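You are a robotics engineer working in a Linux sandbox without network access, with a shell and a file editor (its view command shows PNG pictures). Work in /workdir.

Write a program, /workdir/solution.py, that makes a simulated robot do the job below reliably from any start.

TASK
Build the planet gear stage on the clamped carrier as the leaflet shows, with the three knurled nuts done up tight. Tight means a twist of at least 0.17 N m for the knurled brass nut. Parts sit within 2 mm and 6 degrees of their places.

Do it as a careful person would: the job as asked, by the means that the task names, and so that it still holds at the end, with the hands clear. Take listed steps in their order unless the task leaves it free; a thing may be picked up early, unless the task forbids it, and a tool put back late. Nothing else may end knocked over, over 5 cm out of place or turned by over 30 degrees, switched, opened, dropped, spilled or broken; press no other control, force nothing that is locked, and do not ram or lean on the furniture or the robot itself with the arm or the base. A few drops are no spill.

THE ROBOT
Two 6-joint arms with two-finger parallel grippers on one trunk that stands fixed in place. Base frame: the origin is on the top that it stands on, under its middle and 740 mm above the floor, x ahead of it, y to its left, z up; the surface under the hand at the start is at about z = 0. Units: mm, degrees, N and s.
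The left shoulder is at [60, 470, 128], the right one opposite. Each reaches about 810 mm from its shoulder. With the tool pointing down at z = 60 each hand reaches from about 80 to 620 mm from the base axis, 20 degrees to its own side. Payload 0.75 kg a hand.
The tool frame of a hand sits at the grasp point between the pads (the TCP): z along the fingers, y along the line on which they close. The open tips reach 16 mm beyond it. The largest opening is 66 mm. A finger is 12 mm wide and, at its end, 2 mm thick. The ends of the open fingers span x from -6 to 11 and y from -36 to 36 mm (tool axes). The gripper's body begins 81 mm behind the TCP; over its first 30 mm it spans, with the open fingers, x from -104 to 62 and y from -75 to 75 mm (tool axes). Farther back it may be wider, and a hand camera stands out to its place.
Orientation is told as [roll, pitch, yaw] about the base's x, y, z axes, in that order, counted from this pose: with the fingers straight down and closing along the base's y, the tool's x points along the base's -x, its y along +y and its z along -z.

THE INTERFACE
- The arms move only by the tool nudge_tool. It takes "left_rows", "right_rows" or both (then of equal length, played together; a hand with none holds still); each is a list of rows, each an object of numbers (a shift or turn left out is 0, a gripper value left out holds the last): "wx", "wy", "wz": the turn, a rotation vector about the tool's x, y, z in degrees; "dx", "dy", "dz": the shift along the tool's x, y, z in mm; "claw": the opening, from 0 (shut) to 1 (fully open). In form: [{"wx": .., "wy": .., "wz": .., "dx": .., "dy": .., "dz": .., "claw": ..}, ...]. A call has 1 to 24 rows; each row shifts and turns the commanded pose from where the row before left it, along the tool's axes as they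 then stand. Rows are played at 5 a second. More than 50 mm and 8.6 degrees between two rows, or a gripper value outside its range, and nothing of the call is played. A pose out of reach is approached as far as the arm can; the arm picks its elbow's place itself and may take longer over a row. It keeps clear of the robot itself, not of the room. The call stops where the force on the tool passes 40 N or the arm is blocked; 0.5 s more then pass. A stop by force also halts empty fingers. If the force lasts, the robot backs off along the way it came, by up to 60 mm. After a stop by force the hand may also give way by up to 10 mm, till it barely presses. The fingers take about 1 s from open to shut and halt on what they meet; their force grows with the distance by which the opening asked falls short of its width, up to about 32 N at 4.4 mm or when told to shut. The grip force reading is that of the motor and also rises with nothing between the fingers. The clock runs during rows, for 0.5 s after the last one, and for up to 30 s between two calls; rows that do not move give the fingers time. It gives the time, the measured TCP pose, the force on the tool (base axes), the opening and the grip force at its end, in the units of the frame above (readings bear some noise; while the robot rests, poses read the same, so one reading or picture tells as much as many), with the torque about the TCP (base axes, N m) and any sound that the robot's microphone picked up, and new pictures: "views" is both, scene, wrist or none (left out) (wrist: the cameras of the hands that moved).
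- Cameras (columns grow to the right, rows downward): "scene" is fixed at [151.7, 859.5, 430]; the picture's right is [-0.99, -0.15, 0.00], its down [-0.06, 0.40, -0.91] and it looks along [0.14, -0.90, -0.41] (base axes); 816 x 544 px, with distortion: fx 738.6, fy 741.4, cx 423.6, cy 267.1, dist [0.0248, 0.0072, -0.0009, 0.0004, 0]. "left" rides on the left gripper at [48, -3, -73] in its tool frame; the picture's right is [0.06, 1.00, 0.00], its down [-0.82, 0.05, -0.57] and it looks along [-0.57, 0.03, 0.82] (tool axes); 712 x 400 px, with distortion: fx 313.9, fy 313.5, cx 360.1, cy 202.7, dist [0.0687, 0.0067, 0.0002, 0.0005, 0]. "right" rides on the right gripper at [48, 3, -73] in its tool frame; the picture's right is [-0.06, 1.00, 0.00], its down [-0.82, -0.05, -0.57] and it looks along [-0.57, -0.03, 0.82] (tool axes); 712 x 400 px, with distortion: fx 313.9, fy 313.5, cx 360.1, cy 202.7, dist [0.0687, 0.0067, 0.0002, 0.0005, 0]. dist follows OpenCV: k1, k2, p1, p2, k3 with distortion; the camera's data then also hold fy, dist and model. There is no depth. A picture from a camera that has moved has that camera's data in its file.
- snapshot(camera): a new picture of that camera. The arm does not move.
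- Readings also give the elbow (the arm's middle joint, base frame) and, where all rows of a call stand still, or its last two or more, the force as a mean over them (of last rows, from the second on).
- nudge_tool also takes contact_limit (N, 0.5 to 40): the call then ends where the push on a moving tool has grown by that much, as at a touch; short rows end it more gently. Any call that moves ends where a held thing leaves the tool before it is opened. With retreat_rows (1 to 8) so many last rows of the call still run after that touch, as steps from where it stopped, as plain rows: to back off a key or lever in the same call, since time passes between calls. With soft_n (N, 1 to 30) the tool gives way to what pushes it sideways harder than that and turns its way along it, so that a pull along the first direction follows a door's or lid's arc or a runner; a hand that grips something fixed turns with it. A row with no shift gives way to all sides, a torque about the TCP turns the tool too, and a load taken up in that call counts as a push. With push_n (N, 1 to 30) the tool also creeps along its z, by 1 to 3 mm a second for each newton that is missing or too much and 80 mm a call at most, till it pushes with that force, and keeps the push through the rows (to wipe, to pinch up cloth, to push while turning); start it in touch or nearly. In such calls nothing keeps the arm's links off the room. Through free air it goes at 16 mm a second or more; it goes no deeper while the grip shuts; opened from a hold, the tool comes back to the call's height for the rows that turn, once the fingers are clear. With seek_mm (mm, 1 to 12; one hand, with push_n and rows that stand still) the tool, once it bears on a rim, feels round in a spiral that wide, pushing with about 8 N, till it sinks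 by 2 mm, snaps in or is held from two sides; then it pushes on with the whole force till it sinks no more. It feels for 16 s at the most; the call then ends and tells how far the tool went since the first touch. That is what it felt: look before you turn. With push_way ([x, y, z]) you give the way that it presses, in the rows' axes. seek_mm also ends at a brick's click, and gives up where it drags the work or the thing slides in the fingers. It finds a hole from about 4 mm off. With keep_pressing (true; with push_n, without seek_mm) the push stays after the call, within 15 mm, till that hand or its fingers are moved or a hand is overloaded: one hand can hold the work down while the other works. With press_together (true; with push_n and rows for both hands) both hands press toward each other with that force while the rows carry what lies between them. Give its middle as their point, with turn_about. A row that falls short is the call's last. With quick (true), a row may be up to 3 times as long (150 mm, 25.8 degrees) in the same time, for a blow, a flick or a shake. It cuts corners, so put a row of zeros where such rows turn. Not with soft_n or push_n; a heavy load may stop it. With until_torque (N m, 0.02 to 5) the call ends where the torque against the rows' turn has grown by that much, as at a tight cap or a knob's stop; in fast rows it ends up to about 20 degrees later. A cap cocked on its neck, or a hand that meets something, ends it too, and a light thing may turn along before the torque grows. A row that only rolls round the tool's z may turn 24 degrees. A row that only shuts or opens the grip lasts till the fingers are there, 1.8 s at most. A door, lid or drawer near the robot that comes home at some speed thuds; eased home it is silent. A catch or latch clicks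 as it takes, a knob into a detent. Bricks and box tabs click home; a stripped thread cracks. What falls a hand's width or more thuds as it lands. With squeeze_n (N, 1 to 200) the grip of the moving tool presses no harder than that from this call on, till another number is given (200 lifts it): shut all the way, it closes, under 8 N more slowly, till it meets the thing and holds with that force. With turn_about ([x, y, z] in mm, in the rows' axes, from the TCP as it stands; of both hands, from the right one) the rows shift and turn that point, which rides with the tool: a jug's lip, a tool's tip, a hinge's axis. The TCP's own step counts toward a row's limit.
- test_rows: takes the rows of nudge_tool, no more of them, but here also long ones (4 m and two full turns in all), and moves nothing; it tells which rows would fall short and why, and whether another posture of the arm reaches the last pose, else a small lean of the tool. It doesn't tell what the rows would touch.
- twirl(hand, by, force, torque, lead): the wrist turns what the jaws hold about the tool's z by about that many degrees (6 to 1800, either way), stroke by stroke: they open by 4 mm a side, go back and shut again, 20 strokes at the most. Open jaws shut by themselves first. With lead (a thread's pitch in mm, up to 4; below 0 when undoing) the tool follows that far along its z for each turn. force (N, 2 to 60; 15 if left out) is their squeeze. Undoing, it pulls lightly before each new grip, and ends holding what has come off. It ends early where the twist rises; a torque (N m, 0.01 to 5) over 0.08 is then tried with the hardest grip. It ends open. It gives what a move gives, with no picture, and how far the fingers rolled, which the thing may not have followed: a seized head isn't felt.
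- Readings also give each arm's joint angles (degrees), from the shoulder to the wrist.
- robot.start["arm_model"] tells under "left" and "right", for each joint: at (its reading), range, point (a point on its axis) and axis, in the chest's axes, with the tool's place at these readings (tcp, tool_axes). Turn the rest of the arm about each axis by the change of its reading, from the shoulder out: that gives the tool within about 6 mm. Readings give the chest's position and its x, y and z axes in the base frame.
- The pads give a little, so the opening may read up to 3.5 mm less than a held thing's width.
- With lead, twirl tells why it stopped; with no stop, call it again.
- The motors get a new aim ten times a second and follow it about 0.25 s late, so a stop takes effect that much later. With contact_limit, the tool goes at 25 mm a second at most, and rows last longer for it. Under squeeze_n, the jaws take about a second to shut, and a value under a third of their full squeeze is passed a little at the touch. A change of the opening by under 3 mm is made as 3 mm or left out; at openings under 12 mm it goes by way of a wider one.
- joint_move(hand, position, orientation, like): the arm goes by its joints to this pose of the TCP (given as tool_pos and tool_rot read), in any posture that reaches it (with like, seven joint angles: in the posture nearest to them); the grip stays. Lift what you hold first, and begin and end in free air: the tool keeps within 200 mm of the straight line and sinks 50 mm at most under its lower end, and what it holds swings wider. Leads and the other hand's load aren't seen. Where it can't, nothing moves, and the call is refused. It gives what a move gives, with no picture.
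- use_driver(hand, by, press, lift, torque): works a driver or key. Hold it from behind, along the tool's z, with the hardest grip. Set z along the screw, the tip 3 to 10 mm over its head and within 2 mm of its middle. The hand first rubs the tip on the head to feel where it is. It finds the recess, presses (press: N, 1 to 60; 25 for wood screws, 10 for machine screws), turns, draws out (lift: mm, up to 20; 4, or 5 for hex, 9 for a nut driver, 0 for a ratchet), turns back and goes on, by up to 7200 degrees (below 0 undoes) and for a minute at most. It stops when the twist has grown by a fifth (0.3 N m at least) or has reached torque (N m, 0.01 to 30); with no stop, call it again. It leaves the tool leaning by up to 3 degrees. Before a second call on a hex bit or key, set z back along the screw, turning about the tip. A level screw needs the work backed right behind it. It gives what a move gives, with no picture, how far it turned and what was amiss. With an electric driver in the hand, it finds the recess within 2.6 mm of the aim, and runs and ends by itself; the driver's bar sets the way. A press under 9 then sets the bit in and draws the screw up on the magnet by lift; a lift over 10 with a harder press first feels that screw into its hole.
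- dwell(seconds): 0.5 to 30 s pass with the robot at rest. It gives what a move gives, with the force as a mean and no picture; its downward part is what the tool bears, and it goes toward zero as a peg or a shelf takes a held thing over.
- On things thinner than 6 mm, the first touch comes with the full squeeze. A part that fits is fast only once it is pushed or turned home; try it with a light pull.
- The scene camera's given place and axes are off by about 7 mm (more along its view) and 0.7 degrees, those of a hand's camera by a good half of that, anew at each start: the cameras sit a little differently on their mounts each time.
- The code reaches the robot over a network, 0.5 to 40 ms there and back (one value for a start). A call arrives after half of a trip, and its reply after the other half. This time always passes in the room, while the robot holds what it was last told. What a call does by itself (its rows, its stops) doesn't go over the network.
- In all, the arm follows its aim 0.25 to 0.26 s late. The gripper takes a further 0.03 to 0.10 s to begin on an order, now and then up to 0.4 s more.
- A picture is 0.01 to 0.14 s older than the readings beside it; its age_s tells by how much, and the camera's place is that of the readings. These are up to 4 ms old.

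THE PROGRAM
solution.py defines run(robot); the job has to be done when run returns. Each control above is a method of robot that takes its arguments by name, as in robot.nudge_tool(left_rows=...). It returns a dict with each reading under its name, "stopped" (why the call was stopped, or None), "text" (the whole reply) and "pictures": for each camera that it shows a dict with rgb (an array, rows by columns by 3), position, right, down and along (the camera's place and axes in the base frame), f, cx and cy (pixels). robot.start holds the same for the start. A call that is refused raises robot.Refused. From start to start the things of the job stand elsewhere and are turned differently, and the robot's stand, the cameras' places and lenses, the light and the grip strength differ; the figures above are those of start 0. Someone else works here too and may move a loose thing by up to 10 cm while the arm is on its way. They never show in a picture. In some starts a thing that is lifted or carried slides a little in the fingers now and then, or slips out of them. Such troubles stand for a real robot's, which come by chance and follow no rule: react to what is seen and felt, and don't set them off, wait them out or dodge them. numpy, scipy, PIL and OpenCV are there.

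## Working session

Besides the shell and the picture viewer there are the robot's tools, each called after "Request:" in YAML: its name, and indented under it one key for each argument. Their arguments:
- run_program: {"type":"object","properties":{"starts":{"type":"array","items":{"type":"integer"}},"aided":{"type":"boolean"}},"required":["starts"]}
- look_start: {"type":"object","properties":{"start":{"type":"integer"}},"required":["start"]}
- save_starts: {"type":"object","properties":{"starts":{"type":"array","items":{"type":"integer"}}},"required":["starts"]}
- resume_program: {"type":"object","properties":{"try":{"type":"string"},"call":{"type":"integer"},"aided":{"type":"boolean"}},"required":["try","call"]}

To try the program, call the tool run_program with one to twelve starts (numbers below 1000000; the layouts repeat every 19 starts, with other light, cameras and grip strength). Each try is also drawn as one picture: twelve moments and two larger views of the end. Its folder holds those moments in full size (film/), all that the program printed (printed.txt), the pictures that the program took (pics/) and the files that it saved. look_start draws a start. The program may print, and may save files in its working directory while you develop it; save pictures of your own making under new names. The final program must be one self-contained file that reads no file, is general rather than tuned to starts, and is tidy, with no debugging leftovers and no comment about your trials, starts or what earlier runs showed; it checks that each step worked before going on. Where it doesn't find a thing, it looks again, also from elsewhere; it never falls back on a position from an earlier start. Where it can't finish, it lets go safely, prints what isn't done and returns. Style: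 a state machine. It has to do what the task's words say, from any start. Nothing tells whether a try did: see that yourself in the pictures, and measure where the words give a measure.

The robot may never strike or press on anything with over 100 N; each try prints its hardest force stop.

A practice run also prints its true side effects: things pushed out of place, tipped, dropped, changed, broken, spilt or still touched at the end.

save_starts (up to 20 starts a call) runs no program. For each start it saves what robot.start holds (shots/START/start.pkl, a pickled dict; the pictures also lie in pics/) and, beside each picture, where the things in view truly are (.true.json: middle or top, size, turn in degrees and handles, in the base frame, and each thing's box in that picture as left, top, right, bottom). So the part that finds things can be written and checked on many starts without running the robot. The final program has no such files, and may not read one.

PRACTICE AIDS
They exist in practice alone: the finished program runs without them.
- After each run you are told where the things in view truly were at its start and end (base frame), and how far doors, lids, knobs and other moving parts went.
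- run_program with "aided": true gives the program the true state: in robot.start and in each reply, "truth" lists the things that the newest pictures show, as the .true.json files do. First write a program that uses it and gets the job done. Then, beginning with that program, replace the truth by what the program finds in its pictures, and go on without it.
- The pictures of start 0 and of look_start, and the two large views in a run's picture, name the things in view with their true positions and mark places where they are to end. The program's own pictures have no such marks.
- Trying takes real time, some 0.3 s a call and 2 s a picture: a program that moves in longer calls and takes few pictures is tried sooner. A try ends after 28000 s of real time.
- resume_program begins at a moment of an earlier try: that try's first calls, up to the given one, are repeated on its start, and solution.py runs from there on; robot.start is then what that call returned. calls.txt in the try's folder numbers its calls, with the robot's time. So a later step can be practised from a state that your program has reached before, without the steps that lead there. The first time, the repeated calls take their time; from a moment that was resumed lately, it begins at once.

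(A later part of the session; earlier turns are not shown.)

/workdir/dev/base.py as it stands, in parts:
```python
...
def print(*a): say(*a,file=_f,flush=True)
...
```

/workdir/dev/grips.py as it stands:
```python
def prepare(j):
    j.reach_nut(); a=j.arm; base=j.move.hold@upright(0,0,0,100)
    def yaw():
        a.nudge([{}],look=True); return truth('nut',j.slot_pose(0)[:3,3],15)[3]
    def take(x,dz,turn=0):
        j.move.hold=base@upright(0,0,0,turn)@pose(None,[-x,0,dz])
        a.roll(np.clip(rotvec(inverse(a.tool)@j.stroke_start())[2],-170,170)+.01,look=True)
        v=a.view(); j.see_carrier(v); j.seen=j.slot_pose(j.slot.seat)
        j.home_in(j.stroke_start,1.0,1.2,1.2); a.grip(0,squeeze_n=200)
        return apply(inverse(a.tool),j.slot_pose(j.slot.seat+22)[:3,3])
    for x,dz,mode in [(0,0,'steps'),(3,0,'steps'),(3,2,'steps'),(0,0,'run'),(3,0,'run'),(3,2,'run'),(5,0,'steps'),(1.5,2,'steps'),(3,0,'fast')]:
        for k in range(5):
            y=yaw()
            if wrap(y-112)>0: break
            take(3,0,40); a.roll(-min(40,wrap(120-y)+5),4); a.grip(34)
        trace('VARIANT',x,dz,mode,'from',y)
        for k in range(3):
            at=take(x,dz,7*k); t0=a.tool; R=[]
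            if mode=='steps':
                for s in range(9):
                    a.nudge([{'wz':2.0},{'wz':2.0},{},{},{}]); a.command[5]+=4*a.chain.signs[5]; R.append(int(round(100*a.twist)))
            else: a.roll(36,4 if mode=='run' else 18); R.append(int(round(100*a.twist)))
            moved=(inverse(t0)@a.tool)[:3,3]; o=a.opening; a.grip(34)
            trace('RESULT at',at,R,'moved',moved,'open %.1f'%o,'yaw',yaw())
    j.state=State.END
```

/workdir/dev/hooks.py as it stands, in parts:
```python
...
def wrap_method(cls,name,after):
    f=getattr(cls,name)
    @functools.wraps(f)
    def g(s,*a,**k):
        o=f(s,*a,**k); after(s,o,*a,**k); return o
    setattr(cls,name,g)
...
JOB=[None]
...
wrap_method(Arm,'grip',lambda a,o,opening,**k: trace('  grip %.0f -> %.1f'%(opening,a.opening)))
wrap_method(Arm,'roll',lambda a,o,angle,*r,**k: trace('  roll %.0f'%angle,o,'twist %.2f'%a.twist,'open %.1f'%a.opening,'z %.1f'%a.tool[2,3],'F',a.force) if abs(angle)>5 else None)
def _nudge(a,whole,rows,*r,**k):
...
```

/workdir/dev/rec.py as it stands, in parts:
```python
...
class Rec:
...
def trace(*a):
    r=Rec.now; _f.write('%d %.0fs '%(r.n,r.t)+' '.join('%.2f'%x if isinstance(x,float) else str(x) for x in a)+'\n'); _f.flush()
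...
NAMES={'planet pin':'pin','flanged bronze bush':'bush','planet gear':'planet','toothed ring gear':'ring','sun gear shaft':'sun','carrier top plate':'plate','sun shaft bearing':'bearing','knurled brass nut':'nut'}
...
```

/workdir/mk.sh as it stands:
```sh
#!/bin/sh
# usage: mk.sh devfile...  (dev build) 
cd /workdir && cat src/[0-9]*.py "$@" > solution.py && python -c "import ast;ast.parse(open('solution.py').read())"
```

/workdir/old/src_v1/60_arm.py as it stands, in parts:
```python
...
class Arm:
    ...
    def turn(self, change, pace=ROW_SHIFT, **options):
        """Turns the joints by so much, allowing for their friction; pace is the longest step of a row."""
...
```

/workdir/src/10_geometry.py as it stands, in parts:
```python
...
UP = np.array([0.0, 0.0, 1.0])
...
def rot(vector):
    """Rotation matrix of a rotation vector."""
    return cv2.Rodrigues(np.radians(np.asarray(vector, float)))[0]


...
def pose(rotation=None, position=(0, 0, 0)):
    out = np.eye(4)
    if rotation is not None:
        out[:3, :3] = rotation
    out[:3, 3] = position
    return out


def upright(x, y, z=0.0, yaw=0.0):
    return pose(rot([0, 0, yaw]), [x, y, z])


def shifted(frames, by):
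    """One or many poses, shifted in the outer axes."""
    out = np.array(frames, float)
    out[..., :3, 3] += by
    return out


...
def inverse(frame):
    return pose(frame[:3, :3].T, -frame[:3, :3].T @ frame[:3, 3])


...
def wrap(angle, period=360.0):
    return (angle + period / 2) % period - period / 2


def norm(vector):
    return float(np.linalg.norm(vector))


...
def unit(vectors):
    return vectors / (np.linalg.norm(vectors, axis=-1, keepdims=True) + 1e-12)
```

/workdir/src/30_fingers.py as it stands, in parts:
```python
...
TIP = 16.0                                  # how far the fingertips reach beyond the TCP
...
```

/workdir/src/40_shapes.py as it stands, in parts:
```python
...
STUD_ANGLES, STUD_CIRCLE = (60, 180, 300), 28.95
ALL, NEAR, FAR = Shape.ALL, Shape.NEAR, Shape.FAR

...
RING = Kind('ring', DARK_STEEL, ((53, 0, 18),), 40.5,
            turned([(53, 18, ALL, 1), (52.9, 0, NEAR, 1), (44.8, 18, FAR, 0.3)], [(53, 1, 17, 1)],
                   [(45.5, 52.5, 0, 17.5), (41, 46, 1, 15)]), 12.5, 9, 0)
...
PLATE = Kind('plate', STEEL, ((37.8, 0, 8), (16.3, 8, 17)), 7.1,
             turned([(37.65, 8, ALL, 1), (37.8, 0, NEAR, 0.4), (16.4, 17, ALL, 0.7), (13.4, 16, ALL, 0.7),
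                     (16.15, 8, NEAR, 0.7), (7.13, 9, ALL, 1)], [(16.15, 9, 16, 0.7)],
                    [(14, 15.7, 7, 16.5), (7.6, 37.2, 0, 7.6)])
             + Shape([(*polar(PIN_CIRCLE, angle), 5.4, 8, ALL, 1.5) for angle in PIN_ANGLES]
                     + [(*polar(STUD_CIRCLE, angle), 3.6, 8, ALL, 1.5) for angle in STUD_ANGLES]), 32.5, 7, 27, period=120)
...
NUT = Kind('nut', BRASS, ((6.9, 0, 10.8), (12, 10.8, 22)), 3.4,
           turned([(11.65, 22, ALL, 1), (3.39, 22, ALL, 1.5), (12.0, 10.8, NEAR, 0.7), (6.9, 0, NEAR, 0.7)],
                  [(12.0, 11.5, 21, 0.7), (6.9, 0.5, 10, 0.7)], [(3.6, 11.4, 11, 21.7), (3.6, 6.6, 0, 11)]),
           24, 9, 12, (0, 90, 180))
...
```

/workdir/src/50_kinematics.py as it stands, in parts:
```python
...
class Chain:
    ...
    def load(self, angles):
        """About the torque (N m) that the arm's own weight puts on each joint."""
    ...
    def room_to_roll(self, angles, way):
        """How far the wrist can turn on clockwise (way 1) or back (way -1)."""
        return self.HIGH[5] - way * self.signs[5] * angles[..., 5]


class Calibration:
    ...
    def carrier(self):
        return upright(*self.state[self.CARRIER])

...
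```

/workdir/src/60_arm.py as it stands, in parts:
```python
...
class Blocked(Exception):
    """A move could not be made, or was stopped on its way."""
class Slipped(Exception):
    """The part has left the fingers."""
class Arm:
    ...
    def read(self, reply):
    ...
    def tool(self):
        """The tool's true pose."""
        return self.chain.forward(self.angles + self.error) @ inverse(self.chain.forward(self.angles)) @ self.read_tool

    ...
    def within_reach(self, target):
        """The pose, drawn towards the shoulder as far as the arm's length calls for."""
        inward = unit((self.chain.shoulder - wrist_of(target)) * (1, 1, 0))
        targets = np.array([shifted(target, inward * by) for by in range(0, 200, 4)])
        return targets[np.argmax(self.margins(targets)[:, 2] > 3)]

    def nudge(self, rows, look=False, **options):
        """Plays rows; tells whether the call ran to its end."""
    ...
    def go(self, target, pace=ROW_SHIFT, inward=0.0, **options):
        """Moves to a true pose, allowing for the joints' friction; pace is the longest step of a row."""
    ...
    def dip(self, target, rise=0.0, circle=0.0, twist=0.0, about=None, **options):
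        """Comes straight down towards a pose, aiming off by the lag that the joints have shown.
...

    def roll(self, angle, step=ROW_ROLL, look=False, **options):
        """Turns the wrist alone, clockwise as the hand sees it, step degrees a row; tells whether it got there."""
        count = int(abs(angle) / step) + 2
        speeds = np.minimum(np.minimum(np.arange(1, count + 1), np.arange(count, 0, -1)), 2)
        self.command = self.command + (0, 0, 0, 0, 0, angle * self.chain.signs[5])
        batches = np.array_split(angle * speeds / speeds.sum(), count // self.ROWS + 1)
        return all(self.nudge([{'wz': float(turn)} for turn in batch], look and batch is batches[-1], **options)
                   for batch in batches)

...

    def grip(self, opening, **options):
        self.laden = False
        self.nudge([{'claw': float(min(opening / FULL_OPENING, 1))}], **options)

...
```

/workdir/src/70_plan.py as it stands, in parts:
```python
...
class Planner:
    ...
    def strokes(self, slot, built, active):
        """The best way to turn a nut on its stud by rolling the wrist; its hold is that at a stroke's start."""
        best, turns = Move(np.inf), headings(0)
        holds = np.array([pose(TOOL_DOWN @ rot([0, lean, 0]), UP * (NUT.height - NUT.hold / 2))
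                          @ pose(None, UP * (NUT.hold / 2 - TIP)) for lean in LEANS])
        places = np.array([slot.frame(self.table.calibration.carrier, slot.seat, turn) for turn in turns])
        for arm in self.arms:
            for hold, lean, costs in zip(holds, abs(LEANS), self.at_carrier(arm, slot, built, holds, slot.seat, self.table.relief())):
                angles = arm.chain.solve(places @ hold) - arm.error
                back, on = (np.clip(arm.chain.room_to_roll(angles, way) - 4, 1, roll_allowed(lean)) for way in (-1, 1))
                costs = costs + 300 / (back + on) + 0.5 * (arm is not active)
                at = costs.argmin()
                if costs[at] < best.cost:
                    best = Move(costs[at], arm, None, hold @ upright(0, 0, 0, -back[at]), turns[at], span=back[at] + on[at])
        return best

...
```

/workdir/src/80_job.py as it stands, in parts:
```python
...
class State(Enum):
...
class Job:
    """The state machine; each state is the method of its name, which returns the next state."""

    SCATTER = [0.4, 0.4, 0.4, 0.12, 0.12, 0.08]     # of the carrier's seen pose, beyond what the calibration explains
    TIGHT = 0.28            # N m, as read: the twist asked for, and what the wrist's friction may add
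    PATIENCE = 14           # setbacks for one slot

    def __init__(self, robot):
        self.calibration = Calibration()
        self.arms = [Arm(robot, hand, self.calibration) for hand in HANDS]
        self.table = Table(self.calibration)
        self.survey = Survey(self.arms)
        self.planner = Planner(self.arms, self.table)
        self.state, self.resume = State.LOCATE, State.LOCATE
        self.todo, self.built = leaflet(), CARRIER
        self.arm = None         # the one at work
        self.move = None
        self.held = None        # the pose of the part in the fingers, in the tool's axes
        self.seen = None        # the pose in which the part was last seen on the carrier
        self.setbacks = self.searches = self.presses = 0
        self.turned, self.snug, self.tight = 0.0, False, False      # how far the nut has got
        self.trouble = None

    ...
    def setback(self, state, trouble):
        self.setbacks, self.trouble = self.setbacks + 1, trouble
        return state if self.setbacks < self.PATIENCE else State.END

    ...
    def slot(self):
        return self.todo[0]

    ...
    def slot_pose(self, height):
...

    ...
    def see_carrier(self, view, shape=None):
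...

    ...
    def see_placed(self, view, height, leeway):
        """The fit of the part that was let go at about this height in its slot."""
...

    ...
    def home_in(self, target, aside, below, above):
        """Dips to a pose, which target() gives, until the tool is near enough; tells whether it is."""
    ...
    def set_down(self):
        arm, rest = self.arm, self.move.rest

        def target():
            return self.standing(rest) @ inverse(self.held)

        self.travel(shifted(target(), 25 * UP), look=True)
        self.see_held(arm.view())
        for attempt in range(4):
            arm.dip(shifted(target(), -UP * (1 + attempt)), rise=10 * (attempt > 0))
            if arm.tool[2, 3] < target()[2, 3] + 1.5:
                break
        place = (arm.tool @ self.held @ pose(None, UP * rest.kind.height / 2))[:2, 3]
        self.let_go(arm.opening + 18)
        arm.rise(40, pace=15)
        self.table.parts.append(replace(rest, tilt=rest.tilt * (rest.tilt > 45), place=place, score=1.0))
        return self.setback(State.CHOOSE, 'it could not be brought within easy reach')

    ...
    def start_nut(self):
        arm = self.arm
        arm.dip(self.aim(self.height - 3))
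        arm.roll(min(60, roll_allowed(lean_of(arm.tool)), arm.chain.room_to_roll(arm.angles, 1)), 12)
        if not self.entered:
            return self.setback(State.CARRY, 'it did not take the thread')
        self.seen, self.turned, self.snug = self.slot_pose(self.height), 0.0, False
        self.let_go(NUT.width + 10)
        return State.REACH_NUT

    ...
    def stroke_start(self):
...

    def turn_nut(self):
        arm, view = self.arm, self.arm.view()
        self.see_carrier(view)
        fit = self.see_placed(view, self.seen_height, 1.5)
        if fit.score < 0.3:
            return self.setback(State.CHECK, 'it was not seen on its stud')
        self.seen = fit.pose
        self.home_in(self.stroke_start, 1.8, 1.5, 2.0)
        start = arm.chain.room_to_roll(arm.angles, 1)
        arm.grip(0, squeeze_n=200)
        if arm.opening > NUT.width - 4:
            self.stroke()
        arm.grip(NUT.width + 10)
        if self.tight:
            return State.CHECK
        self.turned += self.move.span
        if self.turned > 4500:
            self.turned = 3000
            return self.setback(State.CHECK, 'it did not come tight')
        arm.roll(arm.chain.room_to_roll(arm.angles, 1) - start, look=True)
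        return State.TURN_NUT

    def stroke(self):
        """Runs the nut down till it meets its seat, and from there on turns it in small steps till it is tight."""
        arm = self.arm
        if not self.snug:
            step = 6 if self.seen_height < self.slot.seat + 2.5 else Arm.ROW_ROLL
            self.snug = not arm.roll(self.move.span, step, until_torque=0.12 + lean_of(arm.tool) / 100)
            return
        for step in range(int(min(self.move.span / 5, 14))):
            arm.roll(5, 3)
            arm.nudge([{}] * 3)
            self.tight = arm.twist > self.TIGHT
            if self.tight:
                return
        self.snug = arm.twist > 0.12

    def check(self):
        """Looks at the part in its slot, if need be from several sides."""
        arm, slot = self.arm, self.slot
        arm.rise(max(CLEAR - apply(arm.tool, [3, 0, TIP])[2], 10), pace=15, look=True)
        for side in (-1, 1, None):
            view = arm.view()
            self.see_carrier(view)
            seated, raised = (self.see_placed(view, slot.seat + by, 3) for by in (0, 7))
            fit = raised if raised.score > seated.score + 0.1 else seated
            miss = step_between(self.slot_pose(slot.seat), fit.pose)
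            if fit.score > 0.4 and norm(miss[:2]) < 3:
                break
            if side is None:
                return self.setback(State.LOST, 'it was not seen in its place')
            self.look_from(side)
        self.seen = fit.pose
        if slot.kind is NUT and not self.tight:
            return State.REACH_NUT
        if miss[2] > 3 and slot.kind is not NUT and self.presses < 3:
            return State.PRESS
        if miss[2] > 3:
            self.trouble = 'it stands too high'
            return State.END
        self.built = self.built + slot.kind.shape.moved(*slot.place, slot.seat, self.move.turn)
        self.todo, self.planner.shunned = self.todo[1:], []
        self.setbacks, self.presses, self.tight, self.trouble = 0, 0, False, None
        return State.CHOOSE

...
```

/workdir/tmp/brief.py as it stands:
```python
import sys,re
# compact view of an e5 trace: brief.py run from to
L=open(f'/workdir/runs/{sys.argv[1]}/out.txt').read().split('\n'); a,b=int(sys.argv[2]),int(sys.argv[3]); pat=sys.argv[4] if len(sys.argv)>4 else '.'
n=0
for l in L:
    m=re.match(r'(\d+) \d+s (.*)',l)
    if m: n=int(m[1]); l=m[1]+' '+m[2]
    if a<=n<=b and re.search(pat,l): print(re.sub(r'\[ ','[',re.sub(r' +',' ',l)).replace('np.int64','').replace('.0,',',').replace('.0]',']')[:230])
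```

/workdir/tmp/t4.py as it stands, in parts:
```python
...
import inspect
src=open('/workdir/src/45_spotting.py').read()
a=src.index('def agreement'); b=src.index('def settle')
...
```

```bash
cd /workdir/tmp; python - <<'E'
import pickle,numpy as np
L=pickle.load(open(f'/workdir/runs/016_start103/log.pkl','rb'))
for i,(n,k,o) in enumerate(L):
    c=i+149
    if 285<=c<=328 and n=='nudge_tool':
        R=k['left_rows']; y=[t['yaw'] for t in o.get('truth',[]) if 'nut' in t['name'] and t['centre'][2]>50] if o.get('pictures') else ''
        print(c,len(R),list(R[0])[0],o['left_tool_pos'],o['left_joint angles'][-1],o['left_wrist_force'],o['left_wrist_torque'],o['left_opening'],o['left_grasp_force'],y)
E
```

```text
285 8 dx [404.7, 57.4, 79.6] 64.4 [1.7, -1.1, 3.3] [0.12, 0.24, 0.02] 34.6 0.1 
286 1 claw [404.9, 56.8, 79.2] 64.5 [1.7, -3.0, 5.4] [0.01, 0.16, -0.01] 22.1 32.9 
287 5 wz [405.0, 56.5, 79.3] 60.6 [-8.6, 10.7, -0.3] [-0.34, -0.31, 0.07] 22.1 32.8 
288 5 wz [405.0, 56.3, 79.2] 56.8 [-2.8, 4.0, 3.5] [0.0, -0.21, 0.08] 22.1 32.8 
289 5 wz [405.0, 56.2, 79.2] 53.1 [-4.7, 5.1, 3.1] [-0.14, -0.24, 0.07] 22.1 33.3 
290 5 wz [405.0, 55.9, 79.2] 49.1 [-8.9, 10.8, 1.0] [-0.2, -0.27, 0.07] 22.1 32.7 
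291 5 wz [405.0, 55.8, 79.2] 45.3 [-5.1, 6.6, 1.5] [-0.1, -0.24, 0.08] 22.1 32.6 
292 5 wz [405.0, 55.7, 79.3] 41.4 [-5.5, 5.9, 1.5] [-0.14, -0.27, 0.14] 22.1 32.6 
293 5 wz [405.0, 55.5, 79.2] 37.7 [-1.1, 0.5, 2.7] [0.07, -0.19, 0.15] 22.1 33.3 
294 5 wz [404.8, 55.4, 79.2] 33.6 [1.0, -3.7, 4.7] [0.19, -0.01, 0.17] 22.1 32.9 
295 5 wz [404.6, 55.2, 79.1] 29.6 [-3.0, 1.8, 2.6] [-0.05, -0.19, 0.13] 22.1 33.2 
296 1 claw [404.1, 56.4, 77.3] 28.4 [-3.0, 4.7, 2.0] [-0.17, 0.0, 0.05] 34.2 0.2 Traceback (most recent call last):
  File "<stdin>", line 7, in <module>
IndexError: list index out of range
```

```bash
cd /workdir/tmp; python - <<'E'
import pickle,numpy as np
L=pickle.load(open(f'/workdir/runs/016_start103/log.pkl','rb'))
for i,(n,k,o) in enumerate(L):
    c=i+149
    if 297<=c<=328 and n=='nudge_tool':
        R=k['left_rows']; y=[(t['yaw'],t['centre'][2]) for t in o.get('truth',[]) if 'nut' in t['name'] and t['centre'][2]>50] if o.get('pictures') else ''
        print(c,len(R),list(R[0])[:1],o['left_tool_pos'],o['left_joint angles'][-1],o['left_wrist_force'],o['left_wrist_torque'][2],o['left_opening'],y)
E
```

```text
297 2 [] [404.1, 56.4, 77.2] 28.4 [-2.6, 3.2, 2.2] 0.01 34.2 [(93.0, 63.0)]
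298 4 ['wz'] [400.7, 54.8, 77.7] 57.4 [-3.5, 2.9, 2.2] -0.02 34.2 [(93.0, 63.0)]
299 8 ['dx'] [406.5, 56.3, 80.6] 57.4 [0.9, -0.6, 3.7] -0.02 34.2 
300 8 ['dx'] [404.4, 55.1, 79.1] 57.8 [1.4, -2.9, 3.4] -0.01 34.2 
301 8 ['dx'] [405.6, 55.6, 80.7] 57.3 [1.0, -0.3, 3.8] -0.03 34.2 
302 1 ['claw'] [405.6, 56.2, 78.0] 57.3 [6.5, -7.4, 8.3] -0.04 22.3 
303 5 ['wz'] [405.7, 56.1, 77.9] 54.6 [6.5, -7.4, 5.8] 0.22 22.5 
304 5 ['wz'] [405.9, 55.8, 77.7] 50.7 [-2.0, 2.3, 1.5] 0.14 22.5 
305 5 ['wz'] [405.8, 55.6, 77.5] 46.2 [0.6, -0.3, 2.7] 0.11 22.3 
306 5 ['wz'] [405.5, 55.4, 77.4] 42.1 [0.3, -1.0, 2.3] 0.12 22.3 
307 5 ['wz'] [405.5, 55.2, 77.3] 38.3 [-2.2, 1.7, -0.7] 0.14 22.1 
308 5 ['wz'] [405.3, 55.1, 77.3] 34.3 [4.0, -4.0, 2.1] 0.14 22.1 
309 5 ['wz'] [404.8, 55.0, 77.5] 30.2 [-1.2, 1.3, 0.4] 0.12 22.1 
310 5 ['wz'] [404.7, 54.8, 77.6] 26.4 [-6.7, 7.8, -0.8] 0.15 22.1 
311 5 ['wz'] [404.6, 54.7, 77.5] 22.6 [-0.4, -0.1, 2.8] 0.18 22.1 
312 1 ['claw'] [407.3, 57.5, 77.4] 21.7 [1.8, -0.7, 2.8] 0.01 34.0 
313 2 [] [407.3, 57.5, 77.4] 21.7 [2.3, -1.3, 3.2] -0.02 34.0 [(78.0, 63.0)]
314 4 ['wz'] [402.3, 54.3, 77.8] 49.7 [-4.2, 4.3, 1.3] -0.02 34.2 [(78.0, 63.0)]
315 8 ['dx'] [404.8, 56.4, 80.2] 50.5 [1.6, -1.2, 4.0] -0.03 34.2 
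316 1 ['claw'] [404.6, 55.9, 79.7] 50.7 [-3.6, 4.3, 4.0] 0.03 22.1 
317 5 ['wz'] [404.7, 55.8, 79.5] 48.2 [-10.4, 10.4, 1.1] 0.25 22.1 
318 5 ['wz'] [404.8, 55.5, 79.4] 44.3 [-10.0, 10.9, 1.4] 0.3 22.3 
319 5 ['wz'] [404.9, 55.5, 79.1] 40.4 [-7.2, 7.5, 1.4] 0.26 22.3 
320 5 ['wz'] [404.5, 55.4, 79.0] 36.0 [2.9, -5.9, 6.8] 0.22 22.5 
321 5 ['wz'] [404.4, 55.2, 78.7] 31.4 [2.1, -3.9, 4.9] 0.12 22.3 
322 5 ['wz'] [404.1, 55.3, 78.5] 27.2 [6.4, -7.1, 8.0] 0.06 22.3 
323 5 ['wz'] [404.0, 55.2, 78.3] 23.8 [-3.6, 3.5, 2.8] 0.21 22.1 
324 5 ['wz'] [403.8, 55.0, 78.3] 20.2 [-3.8, 4.1, 2.9] 0.28 22.1 
325 5 ['wz'] [403.7, 54.9, 78.2] 16.3 [-3.0, 2.2, 2.6] 0.27 22.1 
326 1 ['claw'] [404.0, 55.2, 78.1] 15.0 [-1.9, 2.8, 0.9] 0.06 34.2 
327 2 [] [403.9, 55.2, 77.9] 15.0 [-1.7, 3.4, 0.6] 0.02 34.2 [(77.0, 63.0)]
328 2 [] [403.7, 55.2, 77.9] 15.0 [-1.4, 2.4, 2.1] 0.03 34.2 [(77.0, 63.0)]
```

```bash
cd /workdir
python - <<'E'
s=open('dev/grips.py').read()
i=s.index("    for x,dz,mode in")
s=s[:i]+'''    def slow(rate,n):
        a.nudge([{'wz':rate}]*n+[{},{}]); a.command[5]+=n*rate*a.chain.signs[5]; return int(round(100*a.twist))
    for x,dz,rate,n in [(2.5,0,.4,10),(0,0,.4,10),(2.5,0,1.,8),(2.5,0,.2,20),(1.5,1,.7,6),(0,0,2.,4)]:
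        for k in range(5):
            y=yaw()
            if wrap(y-108)>0: break
            take(2.5,0,40)
            for q in range(4): slow(-.4,22)
            a.grip(34)
        trace('VARIANT',x,dz,rate,'from',y)
        for k in range(2):
            at=take(x,dz,7*k); t0=a.tool; R=[slow(rate,n) for s in range(int((40 if k==0 else 32)/rate/n))]
            moved=(inverse(t0)@a.tool)[:3,3]; o=a.opening; a.grip(34)
            trace('RESULT at',at,R,'moved',moved,'open %.1f'%o,'yaw',yaw())
    j.state=State.END
'''
s=s.replace("    def yaw():","    a.dip(j.stroke_start()); a.grip(0); a.roll(25,4); a.grip(34)\n    def yaw():")
open('dev/grips.py','w').write(s)
E
./mk.sh dev/rec.py dev/hooks.py dev/grips.py
```

```text
(no output)
```

Request:
resume_program:
  try: "015_start103"
  call: 149
  aided: true

```text
start 103: the program ran to its end; ended at 974 s after 249 calls; force stops 0; side effects: none; picture: runs/017_start103/film.png
truly, at the start (base frame, mm): planet pin middle [375.0, 153.0, 20.0], turned 115.0 degrees; flanged bronze bush middle [118.0, 303.0, 10.0], turned 27.0 degrees; planet gear middle [532.0, 245.0, 8.0], turned -10.0 degrees; planet pin middle [260.0, 253.0, 20.0], turned 175.0 degrees; flanged bronze bush middle [217.0, 415.0, 10.0], turned 62.0 degrees; planet gear middle [527.0, 149.0, 8.0], turned -81.0 degrees; planet pin middle [185.0, 141.0, 20.0], turned -160.0 degrees; flanged bronze bush middle [413.0, 270.0, 10.0], turned 108.0 degrees; planet gear middle [329.0, 239.0, 8.0], turned 168.0 degrees; toothed ring gear middle [183.0, -190.0, 9.0], turned -160.0 degrees; sun gear shaft middle [448.0, -219.0, 27.0], turned 51.0 degrees; carrier top plate middle [350.0, -163.0, 9.0], turned 78.0 degrees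; sun shaft bearing middle [489.0, -112.0, 4.0], turned 43.0 degrees; knurled brass nut middle [344.0, -422.0, 11.0], turned -146.0 degrees; knurled brass nut middle [440.0, -381.0, 11.0], turned 26.0 degrees; knurled brass nut middle [500.0, -312.0, 11.0], turned -3.0 degrees
truly, at the end (base frame, mm): planet pin middle [375.0, 153.0, 20.0], turned 115.0 degrees; flanged bronze bush middle [118.0, 303.0, 10.0], turned 27.0 degrees; planet gear middle [532.0, 245.0, 8.0], turned -10.0 degrees; planet pin middle [260.0, 253.0, 20.0], turned 175.0 degrees; flanged bronze bush middle [217.0, 415.0, 10.0], turned 62.0 degrees; planet gear middle [527.0, 149.0, 8.0], turned -81.0 degrees; planet pin middle [185.0, 141.0, 20.0], turned -160.0 degrees; flanged bronze bush middle [413.0, 270.0, 10.0], turned 108.0 degrees; planet gear middle [329.0, 239.0, 8.0], turned 168.0 degrees; toothed ring gear middle [183.0, -190.0, 9.0], turned -160.0 degrees; carrier top plate middle [384.0, 25.0, 53.0], turned 150.0 degrees; sun shaft bearing middle [489.0, -112.0, 4.0], turned 43.0 degrees; knurled brass nut middle [344.0, -422.0, 11.0], turned -146.0 degrees; knurled brass nut middle [400.0, 50.0, 63.0], turned 88.0 degrees
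Not done: nut, nut, nut. Stopped at the nut, as the left arm was stopped on its way down.
553 974
```

```bash
cd /workdir; python tmp/brief.py 017_start103 0 900 'VARIANT|RESULT|STOP|SETB|Error' | cut -c1-150 | sed 's/RESULT //; s/, /,/g'
```

```text
155 VARIANT 2.50 0 0.40 from 128.00
171 at [1.7 -0.2 4.5] [1,5,4,4,7,10,17,16,10,17] moved [1.3 -1. 0.5] open 22.1 yaw 97.00
185 at [1.6 -0. 5.1] [17,16,11,15,19,23,28,13] moved [0.3 -1.7 1.3] open 22.1 yaw 90.00
196 VARIANT 0 0 0.40 from 112.00
215 at [0.6 0. 7.6] [4,7,10,13,15,17,19,19,18,18] moved [0.6 -0.9 1.5] open 22.1 yaw 90.00
229 at [0.1 0.1 4.3] [25,20,20,9,15,14,25,26] moved [0.6 -0.2 0.9] open 22.0 yaw 86.00
242 VARIANT 2.50 0 1.00 from 109.00
254 at [1.8 -0.1 4.3] [5,13,18,21,15] moved [0.1 -1.5 1.2] open 22.1 yaw 91.00
263 at [2. -0.4 5.8] [22,15,17,22] moved [0.2 -1.1 1. ] open 22.1 yaw 88.00
273 VARIANT 2.50 0 0.20 from 111.00
291 at [1.8 -0.1 6.5] [9,8,5,12,13,17,17,24,22,20] moved [0.7 -0.7 0.9] open 22.1 yaw 89.00
308 at [2.8 -0.5 6.4] [27,21,22,18,13,14,18,22] moved [0.8 -1.2 1.2] open 22.1 yaw 83.00
327 VARIANT 1.50 1 0.70 from 112.00
345 at [1.3 0.2 6.8] [8,7,9,13,15,19,24,18,21] moved [-0.4 -0.5 1.4] open 22.1 yaw 91.00
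359 at [1.5 -0.3 5.9] [28,23,17,7,13,16,31] moved [0.9 -0.2 1.4] open 22.1 yaw 88.00
372 VARIANT 0 0 2.00 from 110.00
382 at [0.6 0.1 5.5] [11,14,21,23,16] moved [0.2 0. 0.6] open 22.1 yaw 90.00
395 at [-0.1 -0.2 4.3] [23,14,29,26] moved [4.5 2.6 0.4] open 21.1 yaw 88.00
```

```bash
cd /workdir; python tmp/brief.py 015_start96 0 900 'STROK| roll [0-9]' | awk '/STROK/{print ""; print; next} {printf "%s:%s%s ", $3, $6, ($4=="True"?"":"!")}' | sed 's/65://g; s/328://g'; echo;  python tmp/brief.py 015_start103 0 900 'STROK| roll [0-9]' | awk '/STROK/{print ""; print; next} {printf "%s:%s%s ", $3, $6, ($4=="True"?"":"!")}' | sed 's/328://g'; echo; python tmp/brief.py 015_start96 195 570 'placed' | sed -E 's/.*n[0-9]+ \[[^ ]+ [^ ]+ ([^ ]+) .* y(.*)/\1\/\2/' | tr '\n' ' ' | sed 's/\.0 / /g'; echo; python tmp/brief.py 015_start96 195 570 'dip' | wc -l; python tmp/brief.py 015_start96 96 111 | cut -c1-140
```

```text
60:0.11 
59 STROKES right 2.63 328.00 8.00
0.00 0.00 0.04 0.05 0.06 0.00 -0.00! 31:0.19 
195 STROKES right 7.40 64.86 16.00
0.16 0.13 0.15 0.19 0.14 0.22 0.14 0.17 0.20 0.19 0.22 0.15 0.12 0.20 0.15 0.17 0.15 0.21 0.20 0.16 0.22 0.17 0.17 0.18 0.17 0.15 0.14 0.19 0.14 0.18 0.17 0.20 0.19 0.16 0.29 0.11 0.06 0.22 0.08 0.28 0.12 0.19 0.17 0.13 0.13 0.16 0.21 0.22 0.24 0.04 0.36 0.18 0.32 0.35 0.12 0.09 0.29 0.28 0.04 0.09 0.12 0.12 0.06 -0.00! 60:0.09 
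588 STROKES right 1.93 328.00 4.00
0.02 0.10 0.10 0.11 0.11 0.10 -0.04! 
34:0.17 
60 STROKES left 1.41 328.00 0.00
0.06 0.06 0.03 0.03 0.07 0.05 -0.14! 
149 STROKES left 0.91 328.00 0.00
60:0.04 
200 STROKES left 1.41 328.00 0.00
0.02 0.08 -0.01 0.06 0.09 0.02 -0.10! 60:0.13 
338 STROKES right 1.91 328.00 8.00
0.07 0.07 0.08 0.12 0.10 0.09 -0.08! 
3.5/-104 4.3/-168 4.6/137 4.4/75 3.9/8 4.1/-51 3.9/-105 3.7/-171 3.4/127 3.5/74 3.3/16 3./-42 2.9/-104 2.5/-164 2.6/137 2.4/75 2./11 2.1/-45 1.8/-105 1.8/-168 1.5/137 1.4/75 1./8 1./-53 1.1/-108 0.8/-176 0.6/120 0.2/54 0.2/-3 0./-61 -0./-130 -0.4/165 -0.3/104 -0.5/47 -0.7/-16 -0.8/-83 -1./-92 -0.9/-93 -0.7/-94 -1.1/-94 -1./-95 -1./-96 -1./-96 -1.3/-97 -1.2/-97 -1.1/-98 -1./-98 -0.9/-98 -1.1/-99 -1./-99 -0.9/-99 -0.9/-100 -0.9/-100 -1.1/-101 -0.9/-101 -0.9/-102 -1./-102 -0.9/-102 -1./-103 -1.2/-103 -0.9/-103 -0.9/-103 -0.8/-104 -1./-104 -0.7/-104 -0.9/-105 
66
97 roll 328 True twist 0.00 open 22.9 z 75.9 F [-2.5 -8.6 1.1]
98 grip 34 -> 33.9
99 roll -328 True twist 0.02 open 33.9 z 75.5 F [-0.1 -0.8 1.8]
99 STATE TURN_NUT 13
99 see car 0.49 n701 [-0. -0. -0. 0.] 
99 placed 0.66 n154 [-0.4 -0.9 -0.3 0.2 -0. 0. ] TRUE [150. 0.] [52, 74] t0 y78.0
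100 dip r [-0.6 0.4 0.2] F [1.7 -0.8 3.1]
101 grip 0 -> 22.3
104 STOP stopped in row 3 (right hand): the held thing left the tool; the commanded pose is now the measured one []
104 roll 328 False twist -0.00 open 0.0 z 78.6 F [0.5 2. 1. ]
105 grip 34 -> 33.9
106 STOP stopped in row 7 (right hand): the force on the tool passed its limit at 47 N (the readings are from after the []
106 roll -236 False twist 0.04 open 33.9 z 81.3 F [-0.5 2.5 1.2]
106 STATE TURN_NUT 13
106 see car 0.49 n672 [0. -0.2 -0. 0. ] 
106 placed 0.60 n68 [-0.1 -0.1 -0.6 0.5 0.7 0. ] TRUE [150. 0.] [52, 74] t0 y-54.0
108 dip r [1.9 0.2 4.3] F [0.3 -0.6 3.7]
109 dip r [0.5 0.9 1.6] F [-0.2 -0.1 3.5]
110 grip 0 -> 22.3
```

```bash
cd /workdir; cat > tmp/ed.py <<'E'
def sub(f,a,b):
    f='/workdir/'+f; s=open(f).read(); assert s.count(a)==1,(f,a,s.count(a)); open(f,'w').write(s.replace(a,b))
def between(f,a,b,new):
    f='/workdir/'+f; s=open(f).read(); assert s.count(a)==1,(f,a,s.count(a)); i=s.index(a); j=s.index(b,i); open(f,'w').write(s[:i]+new+s[j:])
J,A,P,T,S,SH,E,K='src/80_job.py','src/60_arm.py','src/70_plan.py','src/65_table.py','src/45_spotting.py','src/40_shapes.py','src/20_edges.py','src/50_kinematics.py'
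E
cd tmp; python - <<'E'
from ed import *
between(A,'    def roll(','    def grip(','''    def roll(self, angle, step=ROW_ROLL, still=0, look=False):
        """Turns the wrist alone, clockwise as the hand sees it, step degrees a row, and then stands still for some rows."""
        count = int(abs(angle) / step) + 2
        speeds = np.minimum(np.minimum(np.arange(1, count + 1), np.arange(count, 0, -1)), 2)
        rows = [{'wz': float(turn)} for turn in angle * speeds / speeds.sum()] + [{}] * still
        self.command = self.command + (0, 0, 0, 0, 0, angle * self.chain.signs[5])
        if not self.nudge(rows, look):
            raise Blocked(f'the {self.hand} wrist was stopped in its turn')

    @property
    def twist(self):
        """The torque (N m) with which what it holds resists a clockwise turn."""
        return -float(self.torque @ self.read_tool[:3, 2])

''')
sub(P,'''pose(None, UP * (NUT.hold / 2 - TIP))''','''pose(None, [-1, 0, NUT.hold / 2 - TIP])''')
sub(P,'''hold @ upright(0, 0, 0, -back[at])''','''hold @ upright(0, 0, 0, -back[at])''')
between(J,'    def turn_nut(self):','    def check(self):','''    def turn_nut(self):
        arm, view = self.arm, self.arm.view()
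        self.see_carrier(view)
        fit = self.see_placed(view, self.seen_height, 1.5)
        if fit.score < 0.3:
            return self.setback(State.CHECK, 'it was not seen on its stud')
        self.seen = fit.pose
        if not self.home_in(self.stroke_start, 1.8, 1.5, 2.0):
            return self.setback(State.REACH_NUT, 'the hand did not get round it')
        start = arm.chain.room_to_roll(arm.angles, 1)
        arm.grip(0, squeeze_n=200)
        if arm.opening > NUT.width - 4:
            self.judge(self.stroke())
        kept_hold = arm.opening > NUT.width - 4
        arm.grip(NUT.width + 10)
        if self.tight:
            return State.CHECK
        if not kept_hold:
            return self.setback(State.REACH_NUT, 'the fingers came off it')
        if self.turned > 4500 or len(self.stalls) > 12:
            self.turned, self.stalls = 3000, self.stalls[:6]
            self.planner.shunned.append((arm, arm.tool))
            return self.setback(State.REACH_NUT, 'it did not come tight')
        arm.roll(arm.chain.room_to_roll(arm.angles, 1) - start, look=True)
        return State.TURN_NUT

    def stroke(self):
        """Turns the nut in the fingers, near its seat in steps; gives the twist after each of these.

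        Fingers that slip on the knurl roll off it, so the stroke ends soon after the nut resists.
        """
        arm, twists = self.arm, [0.0]
        free = 0 if self.stalls else np.clip((self.seen_height - self.slot.seat - 0.3) * 360 / PITCH, 0, self.move.span)
        if free:
            arm.roll(free)
        place, left = arm.tool[:2, 3], self.move.span - free
        while left > 4 and norm(arm.tool[:2, 3] - place) < 2:
            step = min(4.5 if self.stalls or max(twists[-3:]) > 0.13 else 12, left)
            arm.roll(step, step / 2.5, still=2)
            twists.append(arm.twist)
            left -= step
            if max(twists) > self.SNUG:
                left = min(left, 30)
            else:
                place = arm.tool[:2, 3]
        self.turned += self.move.span * (max(twists) < self.SNUG)
        return np.array(twists[-8:])

    def judge(self, twists):
        """Takes note of a stroke in which the fingers rode over the knurl: the nut then holds all that they can give."""
        if twists.max() < 0.13:
            self.stalls = []
        elif twists.max() > self.SNUG and (np.maximum.accumulate(twists) - twists).max() > 0.05:
            self.stalls.append(twists.max())

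    @property
    def tight(self):
        return len(self.stalls) >= 4 and max(self.stalls) > self.TIGHT

''')
sub(J,'''        self.seen, self.turned, self.snug = self.slot_pose(self.height), 0.0, False
''','''        self.seen, self.turned, self.stalls = self.slot_pose(self.height), 0.0, []
''')
sub(J,'''        self.turned, self.snug, self.tight = 0.0, False, False      # how far the nut has got
''','''        self.turned = 0.0       # degrees through which the nut at hand has been run down
        self.stalls = []        # the greatest twist of each stroke in which it stood fast
''')
sub(J,'''        self.setbacks, self.presses, self.tight, self.trouble = 0, 0, False, None''','''        self.setbacks, self.presses, self.trouble = 0, 0, None''')
sub(J,'''    TIGHT = 0.28            # N m, as read: the twist asked for, and what the wrist's friction may add
''','''    SNUG = 0.17             # N m, as read: a nut that resists so much has met its seat
    TIGHT = 0.23            # N m, as read: the twist asked for, and what the wrist's friction may add
''')
sub(J,'''        self.turned += self.move.span * (max(twists) < self.SNUG)
''','''        self.turned += self.move.span if max(twists) < self.SNUG else 60
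''')
sub(SH,'''ALL, NEAR, FAR = Shape''','''PITCH = 1.0                                   # of the studs' thread
ALL, NEAR, FAR = Shape''')
sub('dev/hooks.py',"""o,'twist %.2f'%a.twist,'open %.1f'%a.opening,'z %.1f'%a.tool[2,3],'F',a.force) if abs(angle)>5 else None)""","""'twist %.2f'%a.twist,'open %.1f'%a.opening,'z %.1f'%a.tool[2,3],'F',a.force) if abs(angle)>12 else None)
wrap_method(Job,'judge',lambda j,o,tw: trace('  judge',(tw*100).round().astype(int),len(j.stalls),'moved',(j.arm.tool[:3,3]-j.stroke_start()[:3,3])) if len(tw)>1 else None)""")
E
cd ..; python tmp/brief.py 015_start103 44 48 | cut -c1-150; python tmp/brief.py 014_start97 124 135 | cut -c1-170
```

```text
44 see car 0.44 n508 [0.3 0.2 0.1 -0. ] 
44 placed 0.56 n379 [1.3 0.5 -1.7 0.7 -0.8 -0.6] TRUE [386. 25.] [44, 61] t0 y150.0
44 placed 0.44 n394 [0.6 -0.5 0.4 -0.4 0.3 -0.4] TRUE [386. 25.] [44, 61] t0 y150.0
44 STATE CHOOSE 13
44 PLAN nut right cost 3.2 at [492.7 -319.5] tilt 0 score 3.00 lean 16 
44 STATE APPROACH 13
45 see part 0.67 n83 [2.1 -0.1 -0.5 0. ] TRUE [500. -312.] [0, 22] t0 y-3.0
46 see part 0.00 n151 [0. 0. 0. -0.] 
46 SETBACK 1 it was not where it had been seen at [493.9 -321.9 49.3]
46 STATE SEARCH 13
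48 found [('nut', 0, 0.7, [436, -389]), ('nut', 0, 0.69, [424, -276])]
48 STATE CHOOSE 13
48 PLAN nut right cost 3.2 at [434.3 -389.3] tilt 0 score 1.93 lean 16 
48 STATE APPROACH 13
124 dip [0.2 0.4 0.1] F [0.3 -2.1 4.5]
125 dip [-1. -2.8 18.7] F [-3.2 6.3 26.7]
125 STATE CHECK 4
126 see car 0.65 n711 [0. -0. 0. -0.] 
126 placed 0.63 n87 [0.2 -0.2 1.4 0. 0.6 -0. ] TRUE [222. -2.] [24, 43] t0
126 placed 0.62 n92 [0.6 0.2 3.2 -0.1 0.5 -0. ] TRUE [222. -2.] [24, 43] t0
126 STATE CHOOSE 5
126 PLAN bush left cost 18.6 at [-41.1 177.7] tilt 0 score 0.42 lean 60 -> [248. 304.] tilt 0 lean 60
126 STATE APPROACH 5
128 found [('bush', 0, 0.46, [-34, 176])]
128 see part 0.47 n90 [-4.2 -1.7 -0.1 -0. ] TRUE [-41. 176.] [0, 19] t0
129 see part 0.22 n181 [1. -0.5 2.5 -0.1] 
129 SETBACK 1 it was not where it had been seen at [-26.4 173.7 39.6]
129 STATE SEARCH 5
131 found [('bush', 0, 0.69, [13, 202])]
131 STATE CHOOSE 5
131 PLAN bush left cost 7.4 at [12.9 202.2] tilt 0 score 0.44 lean 40 -> [184. 240.] tilt 0 lean 40
131 STATE APPROACH 5
133 found [('bush', 0, 0.78, [12, 199])]
133 see part 0.70 n89 [-1. -0.9 -0.3 -0. ] TRUE [14. 201.] [0, 19] t0
134 see part 0.75 n158 [-0.2 -0. -0.2 0. ] TRUE [14. 201.] [0, 19] t0
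134 STATE GRASP 5
135 dip [0.8 -1.6 0.3] F [1.5 -1.4 3.4]
135 see part 0.73 n183 [0. 0. -0.1 0. ] TRUE [14. 201.] [0, 19] t0
```

```bash
cd /workdir/tmp; python - <<'E'
from ed import *
sub(J,"""return self.setback(State.CHOOSE, 'it could not be brought within easy reach')""","""return self.setback(State.CHOOSE, self.trouble or 'it could not be brought within easy reach')""")
import pickle,glob,numpy as np
tot=0
for d in sorted(glob.glob('/workdir/runs/0*')):
    try: L=pickle.load(open(d+'/log.pkl','rb'))
    except Exception as e: continue
    g={}; lifts=0
    for i,(n,k,o) in enumerate(L):
        for h in('left','right'):
            R=k.get(f'{h}_rows')
            if not R: continue
            if R[0].get('claw')==0 and o[f'{h}_opening']>4 and o[f'{h}_tool_pos'][2]<65: g[h]=(i,o['t'],o[f'{h}_tool_pos'],o[f'{h}_opening']); lifts+=1
            elif any(r.get('claw',0)>0 for r in R): g.pop(h,None)
            elif h in g and (o[f'{h}_opening']<3 or 'left the tool' in str(o['stopped'])):
                print(d[-14:],i,'grip',g[h][0],'w',g[h][3],'at',g[h][2],'dt %.1f'%(o['t']-g[h][1]),'now',o[f'{h}_tool_pos'],'rows',len(R),str(o['stopped'])[:22]); g.pop(h)
    if lifts: print(d[-14:],'lifts',lifts); tot+=lifts
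print(tot)
E
```

```text
uns/006_start0 lifts 9
ns/006_start10 lifts 8
ns/006_start13 lifts 9
uns/006_start4 lifts 9
uns/007_start0 lifts 1
uns/007_start4 lifts 1
uns/007_start6 lifts 1
uns/007_start9 lifts 1
uns/008_start0 250 grip 248 w 11.9 at [142.0, -224.4, 26.2] dt 5.0 now [239.3, -82.3, 129.2] rows 12 stopped in row 7 (righ
uns/008_start0 lifts 12
uns/008_start4 273 grip 272 w 32.2 at [477.4, 58.0, 19.8] dt 2.1 now [479.3, 57.1, 97.7] rows 8 stopped in row 5 (left
uns/008_start4 lifts 7
uns/008_start6 lifts 4
uns/008_start9 257 grip 256 w 8.8 at [283.6, -377.0, 59.2] dt 2.1 now [279.5, -380.1, 140.4] rows 8 stopped in row 6 (righ
uns/008_start9 lifts 12
ns/010_start19 lifts 9
ns/010_start23 304 grip 282 w 22.0 at [339.7, -308.8, 27.1] dt 235.7 now [309.3, -24.0, 116.9] rows 6 stopped in row 6 (righ
ns/010_start23 333 grip 309 w 22.0 at [235.5, -288.8, 27.8] dt 337.7 now [351.7, -51.8, 115.1] rows 6 stopped in row 6 (righ
ns/010_start23 lifts 15
ns/010_start25 lifts 7
ns/010_start28 lifts 1
ns/011_start23 lifts 2
s/014_start100 lifts 6
s/014_start106 lifts 17
ns/014_start96 lifts 3
ns/014_start97 lifts 19
s/015_start103 lifts 4
ns/015_start96 lifts 4
161
```

```bash
cd /workdir; cat > dev/drops.py <<'E'
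def prepare(job):
    if len(job.todo)==16: job.todo=[job.todo[i] for i in (0,3,6,9,10,11,12,13)]; job.dropped=set()
    global RNG; RNG=np.random.default_rng(int(abs(job.arms[0].angles).sum()*100))
_carry=Job.carry
def _drop(j):
    k=j.slot.kind
    if k.name in j.dropped: return _carry(j)
    j.dropped.add(k.name); a=j.arm
    if k in (RING,PLATE) and RNG.random()<.5: return _carry(j)
    way=(j.carrier[:3,3]-a.tool[:3,3])*(1,1,0); room=max(norm(way)-190,0)
    t=shifted(a.tool,unit(way)*room*RNG.random()); t[:3,:3]=t[:3,:3]@rot([0,RNG.choice([-1,1])*(0 if k in (RING,PLATE) else RNG.uniform(10,35)),0])
    try: a.go(a.within_reach(t))
    except Blocked: pass
    a.laden=False; a.go(a.within_reach(shifted(a.tool,unit(way)*30)),opening=k.width+12)
    trace('DROPPED',k.name,a.tool[:3,3]); raise Slipped()
Job.carry=_drop
def _tk(t,found,view):
    if t.toppled: k=JOB[0].slot.kind.name; trace('  truly',[(x['centre'],x['tilt']) for x in Rec.now.last.get('truth',[]) if NAMES.get(x['name'])==k and (x['tilt']>3 or k not in 'pin bush planet nut')])
wrap_method(Table,'take_in',_tk)
E
./mk.sh dev/rec.py dev/hooks.py dev/drops.py
```

```text
(no output)
```

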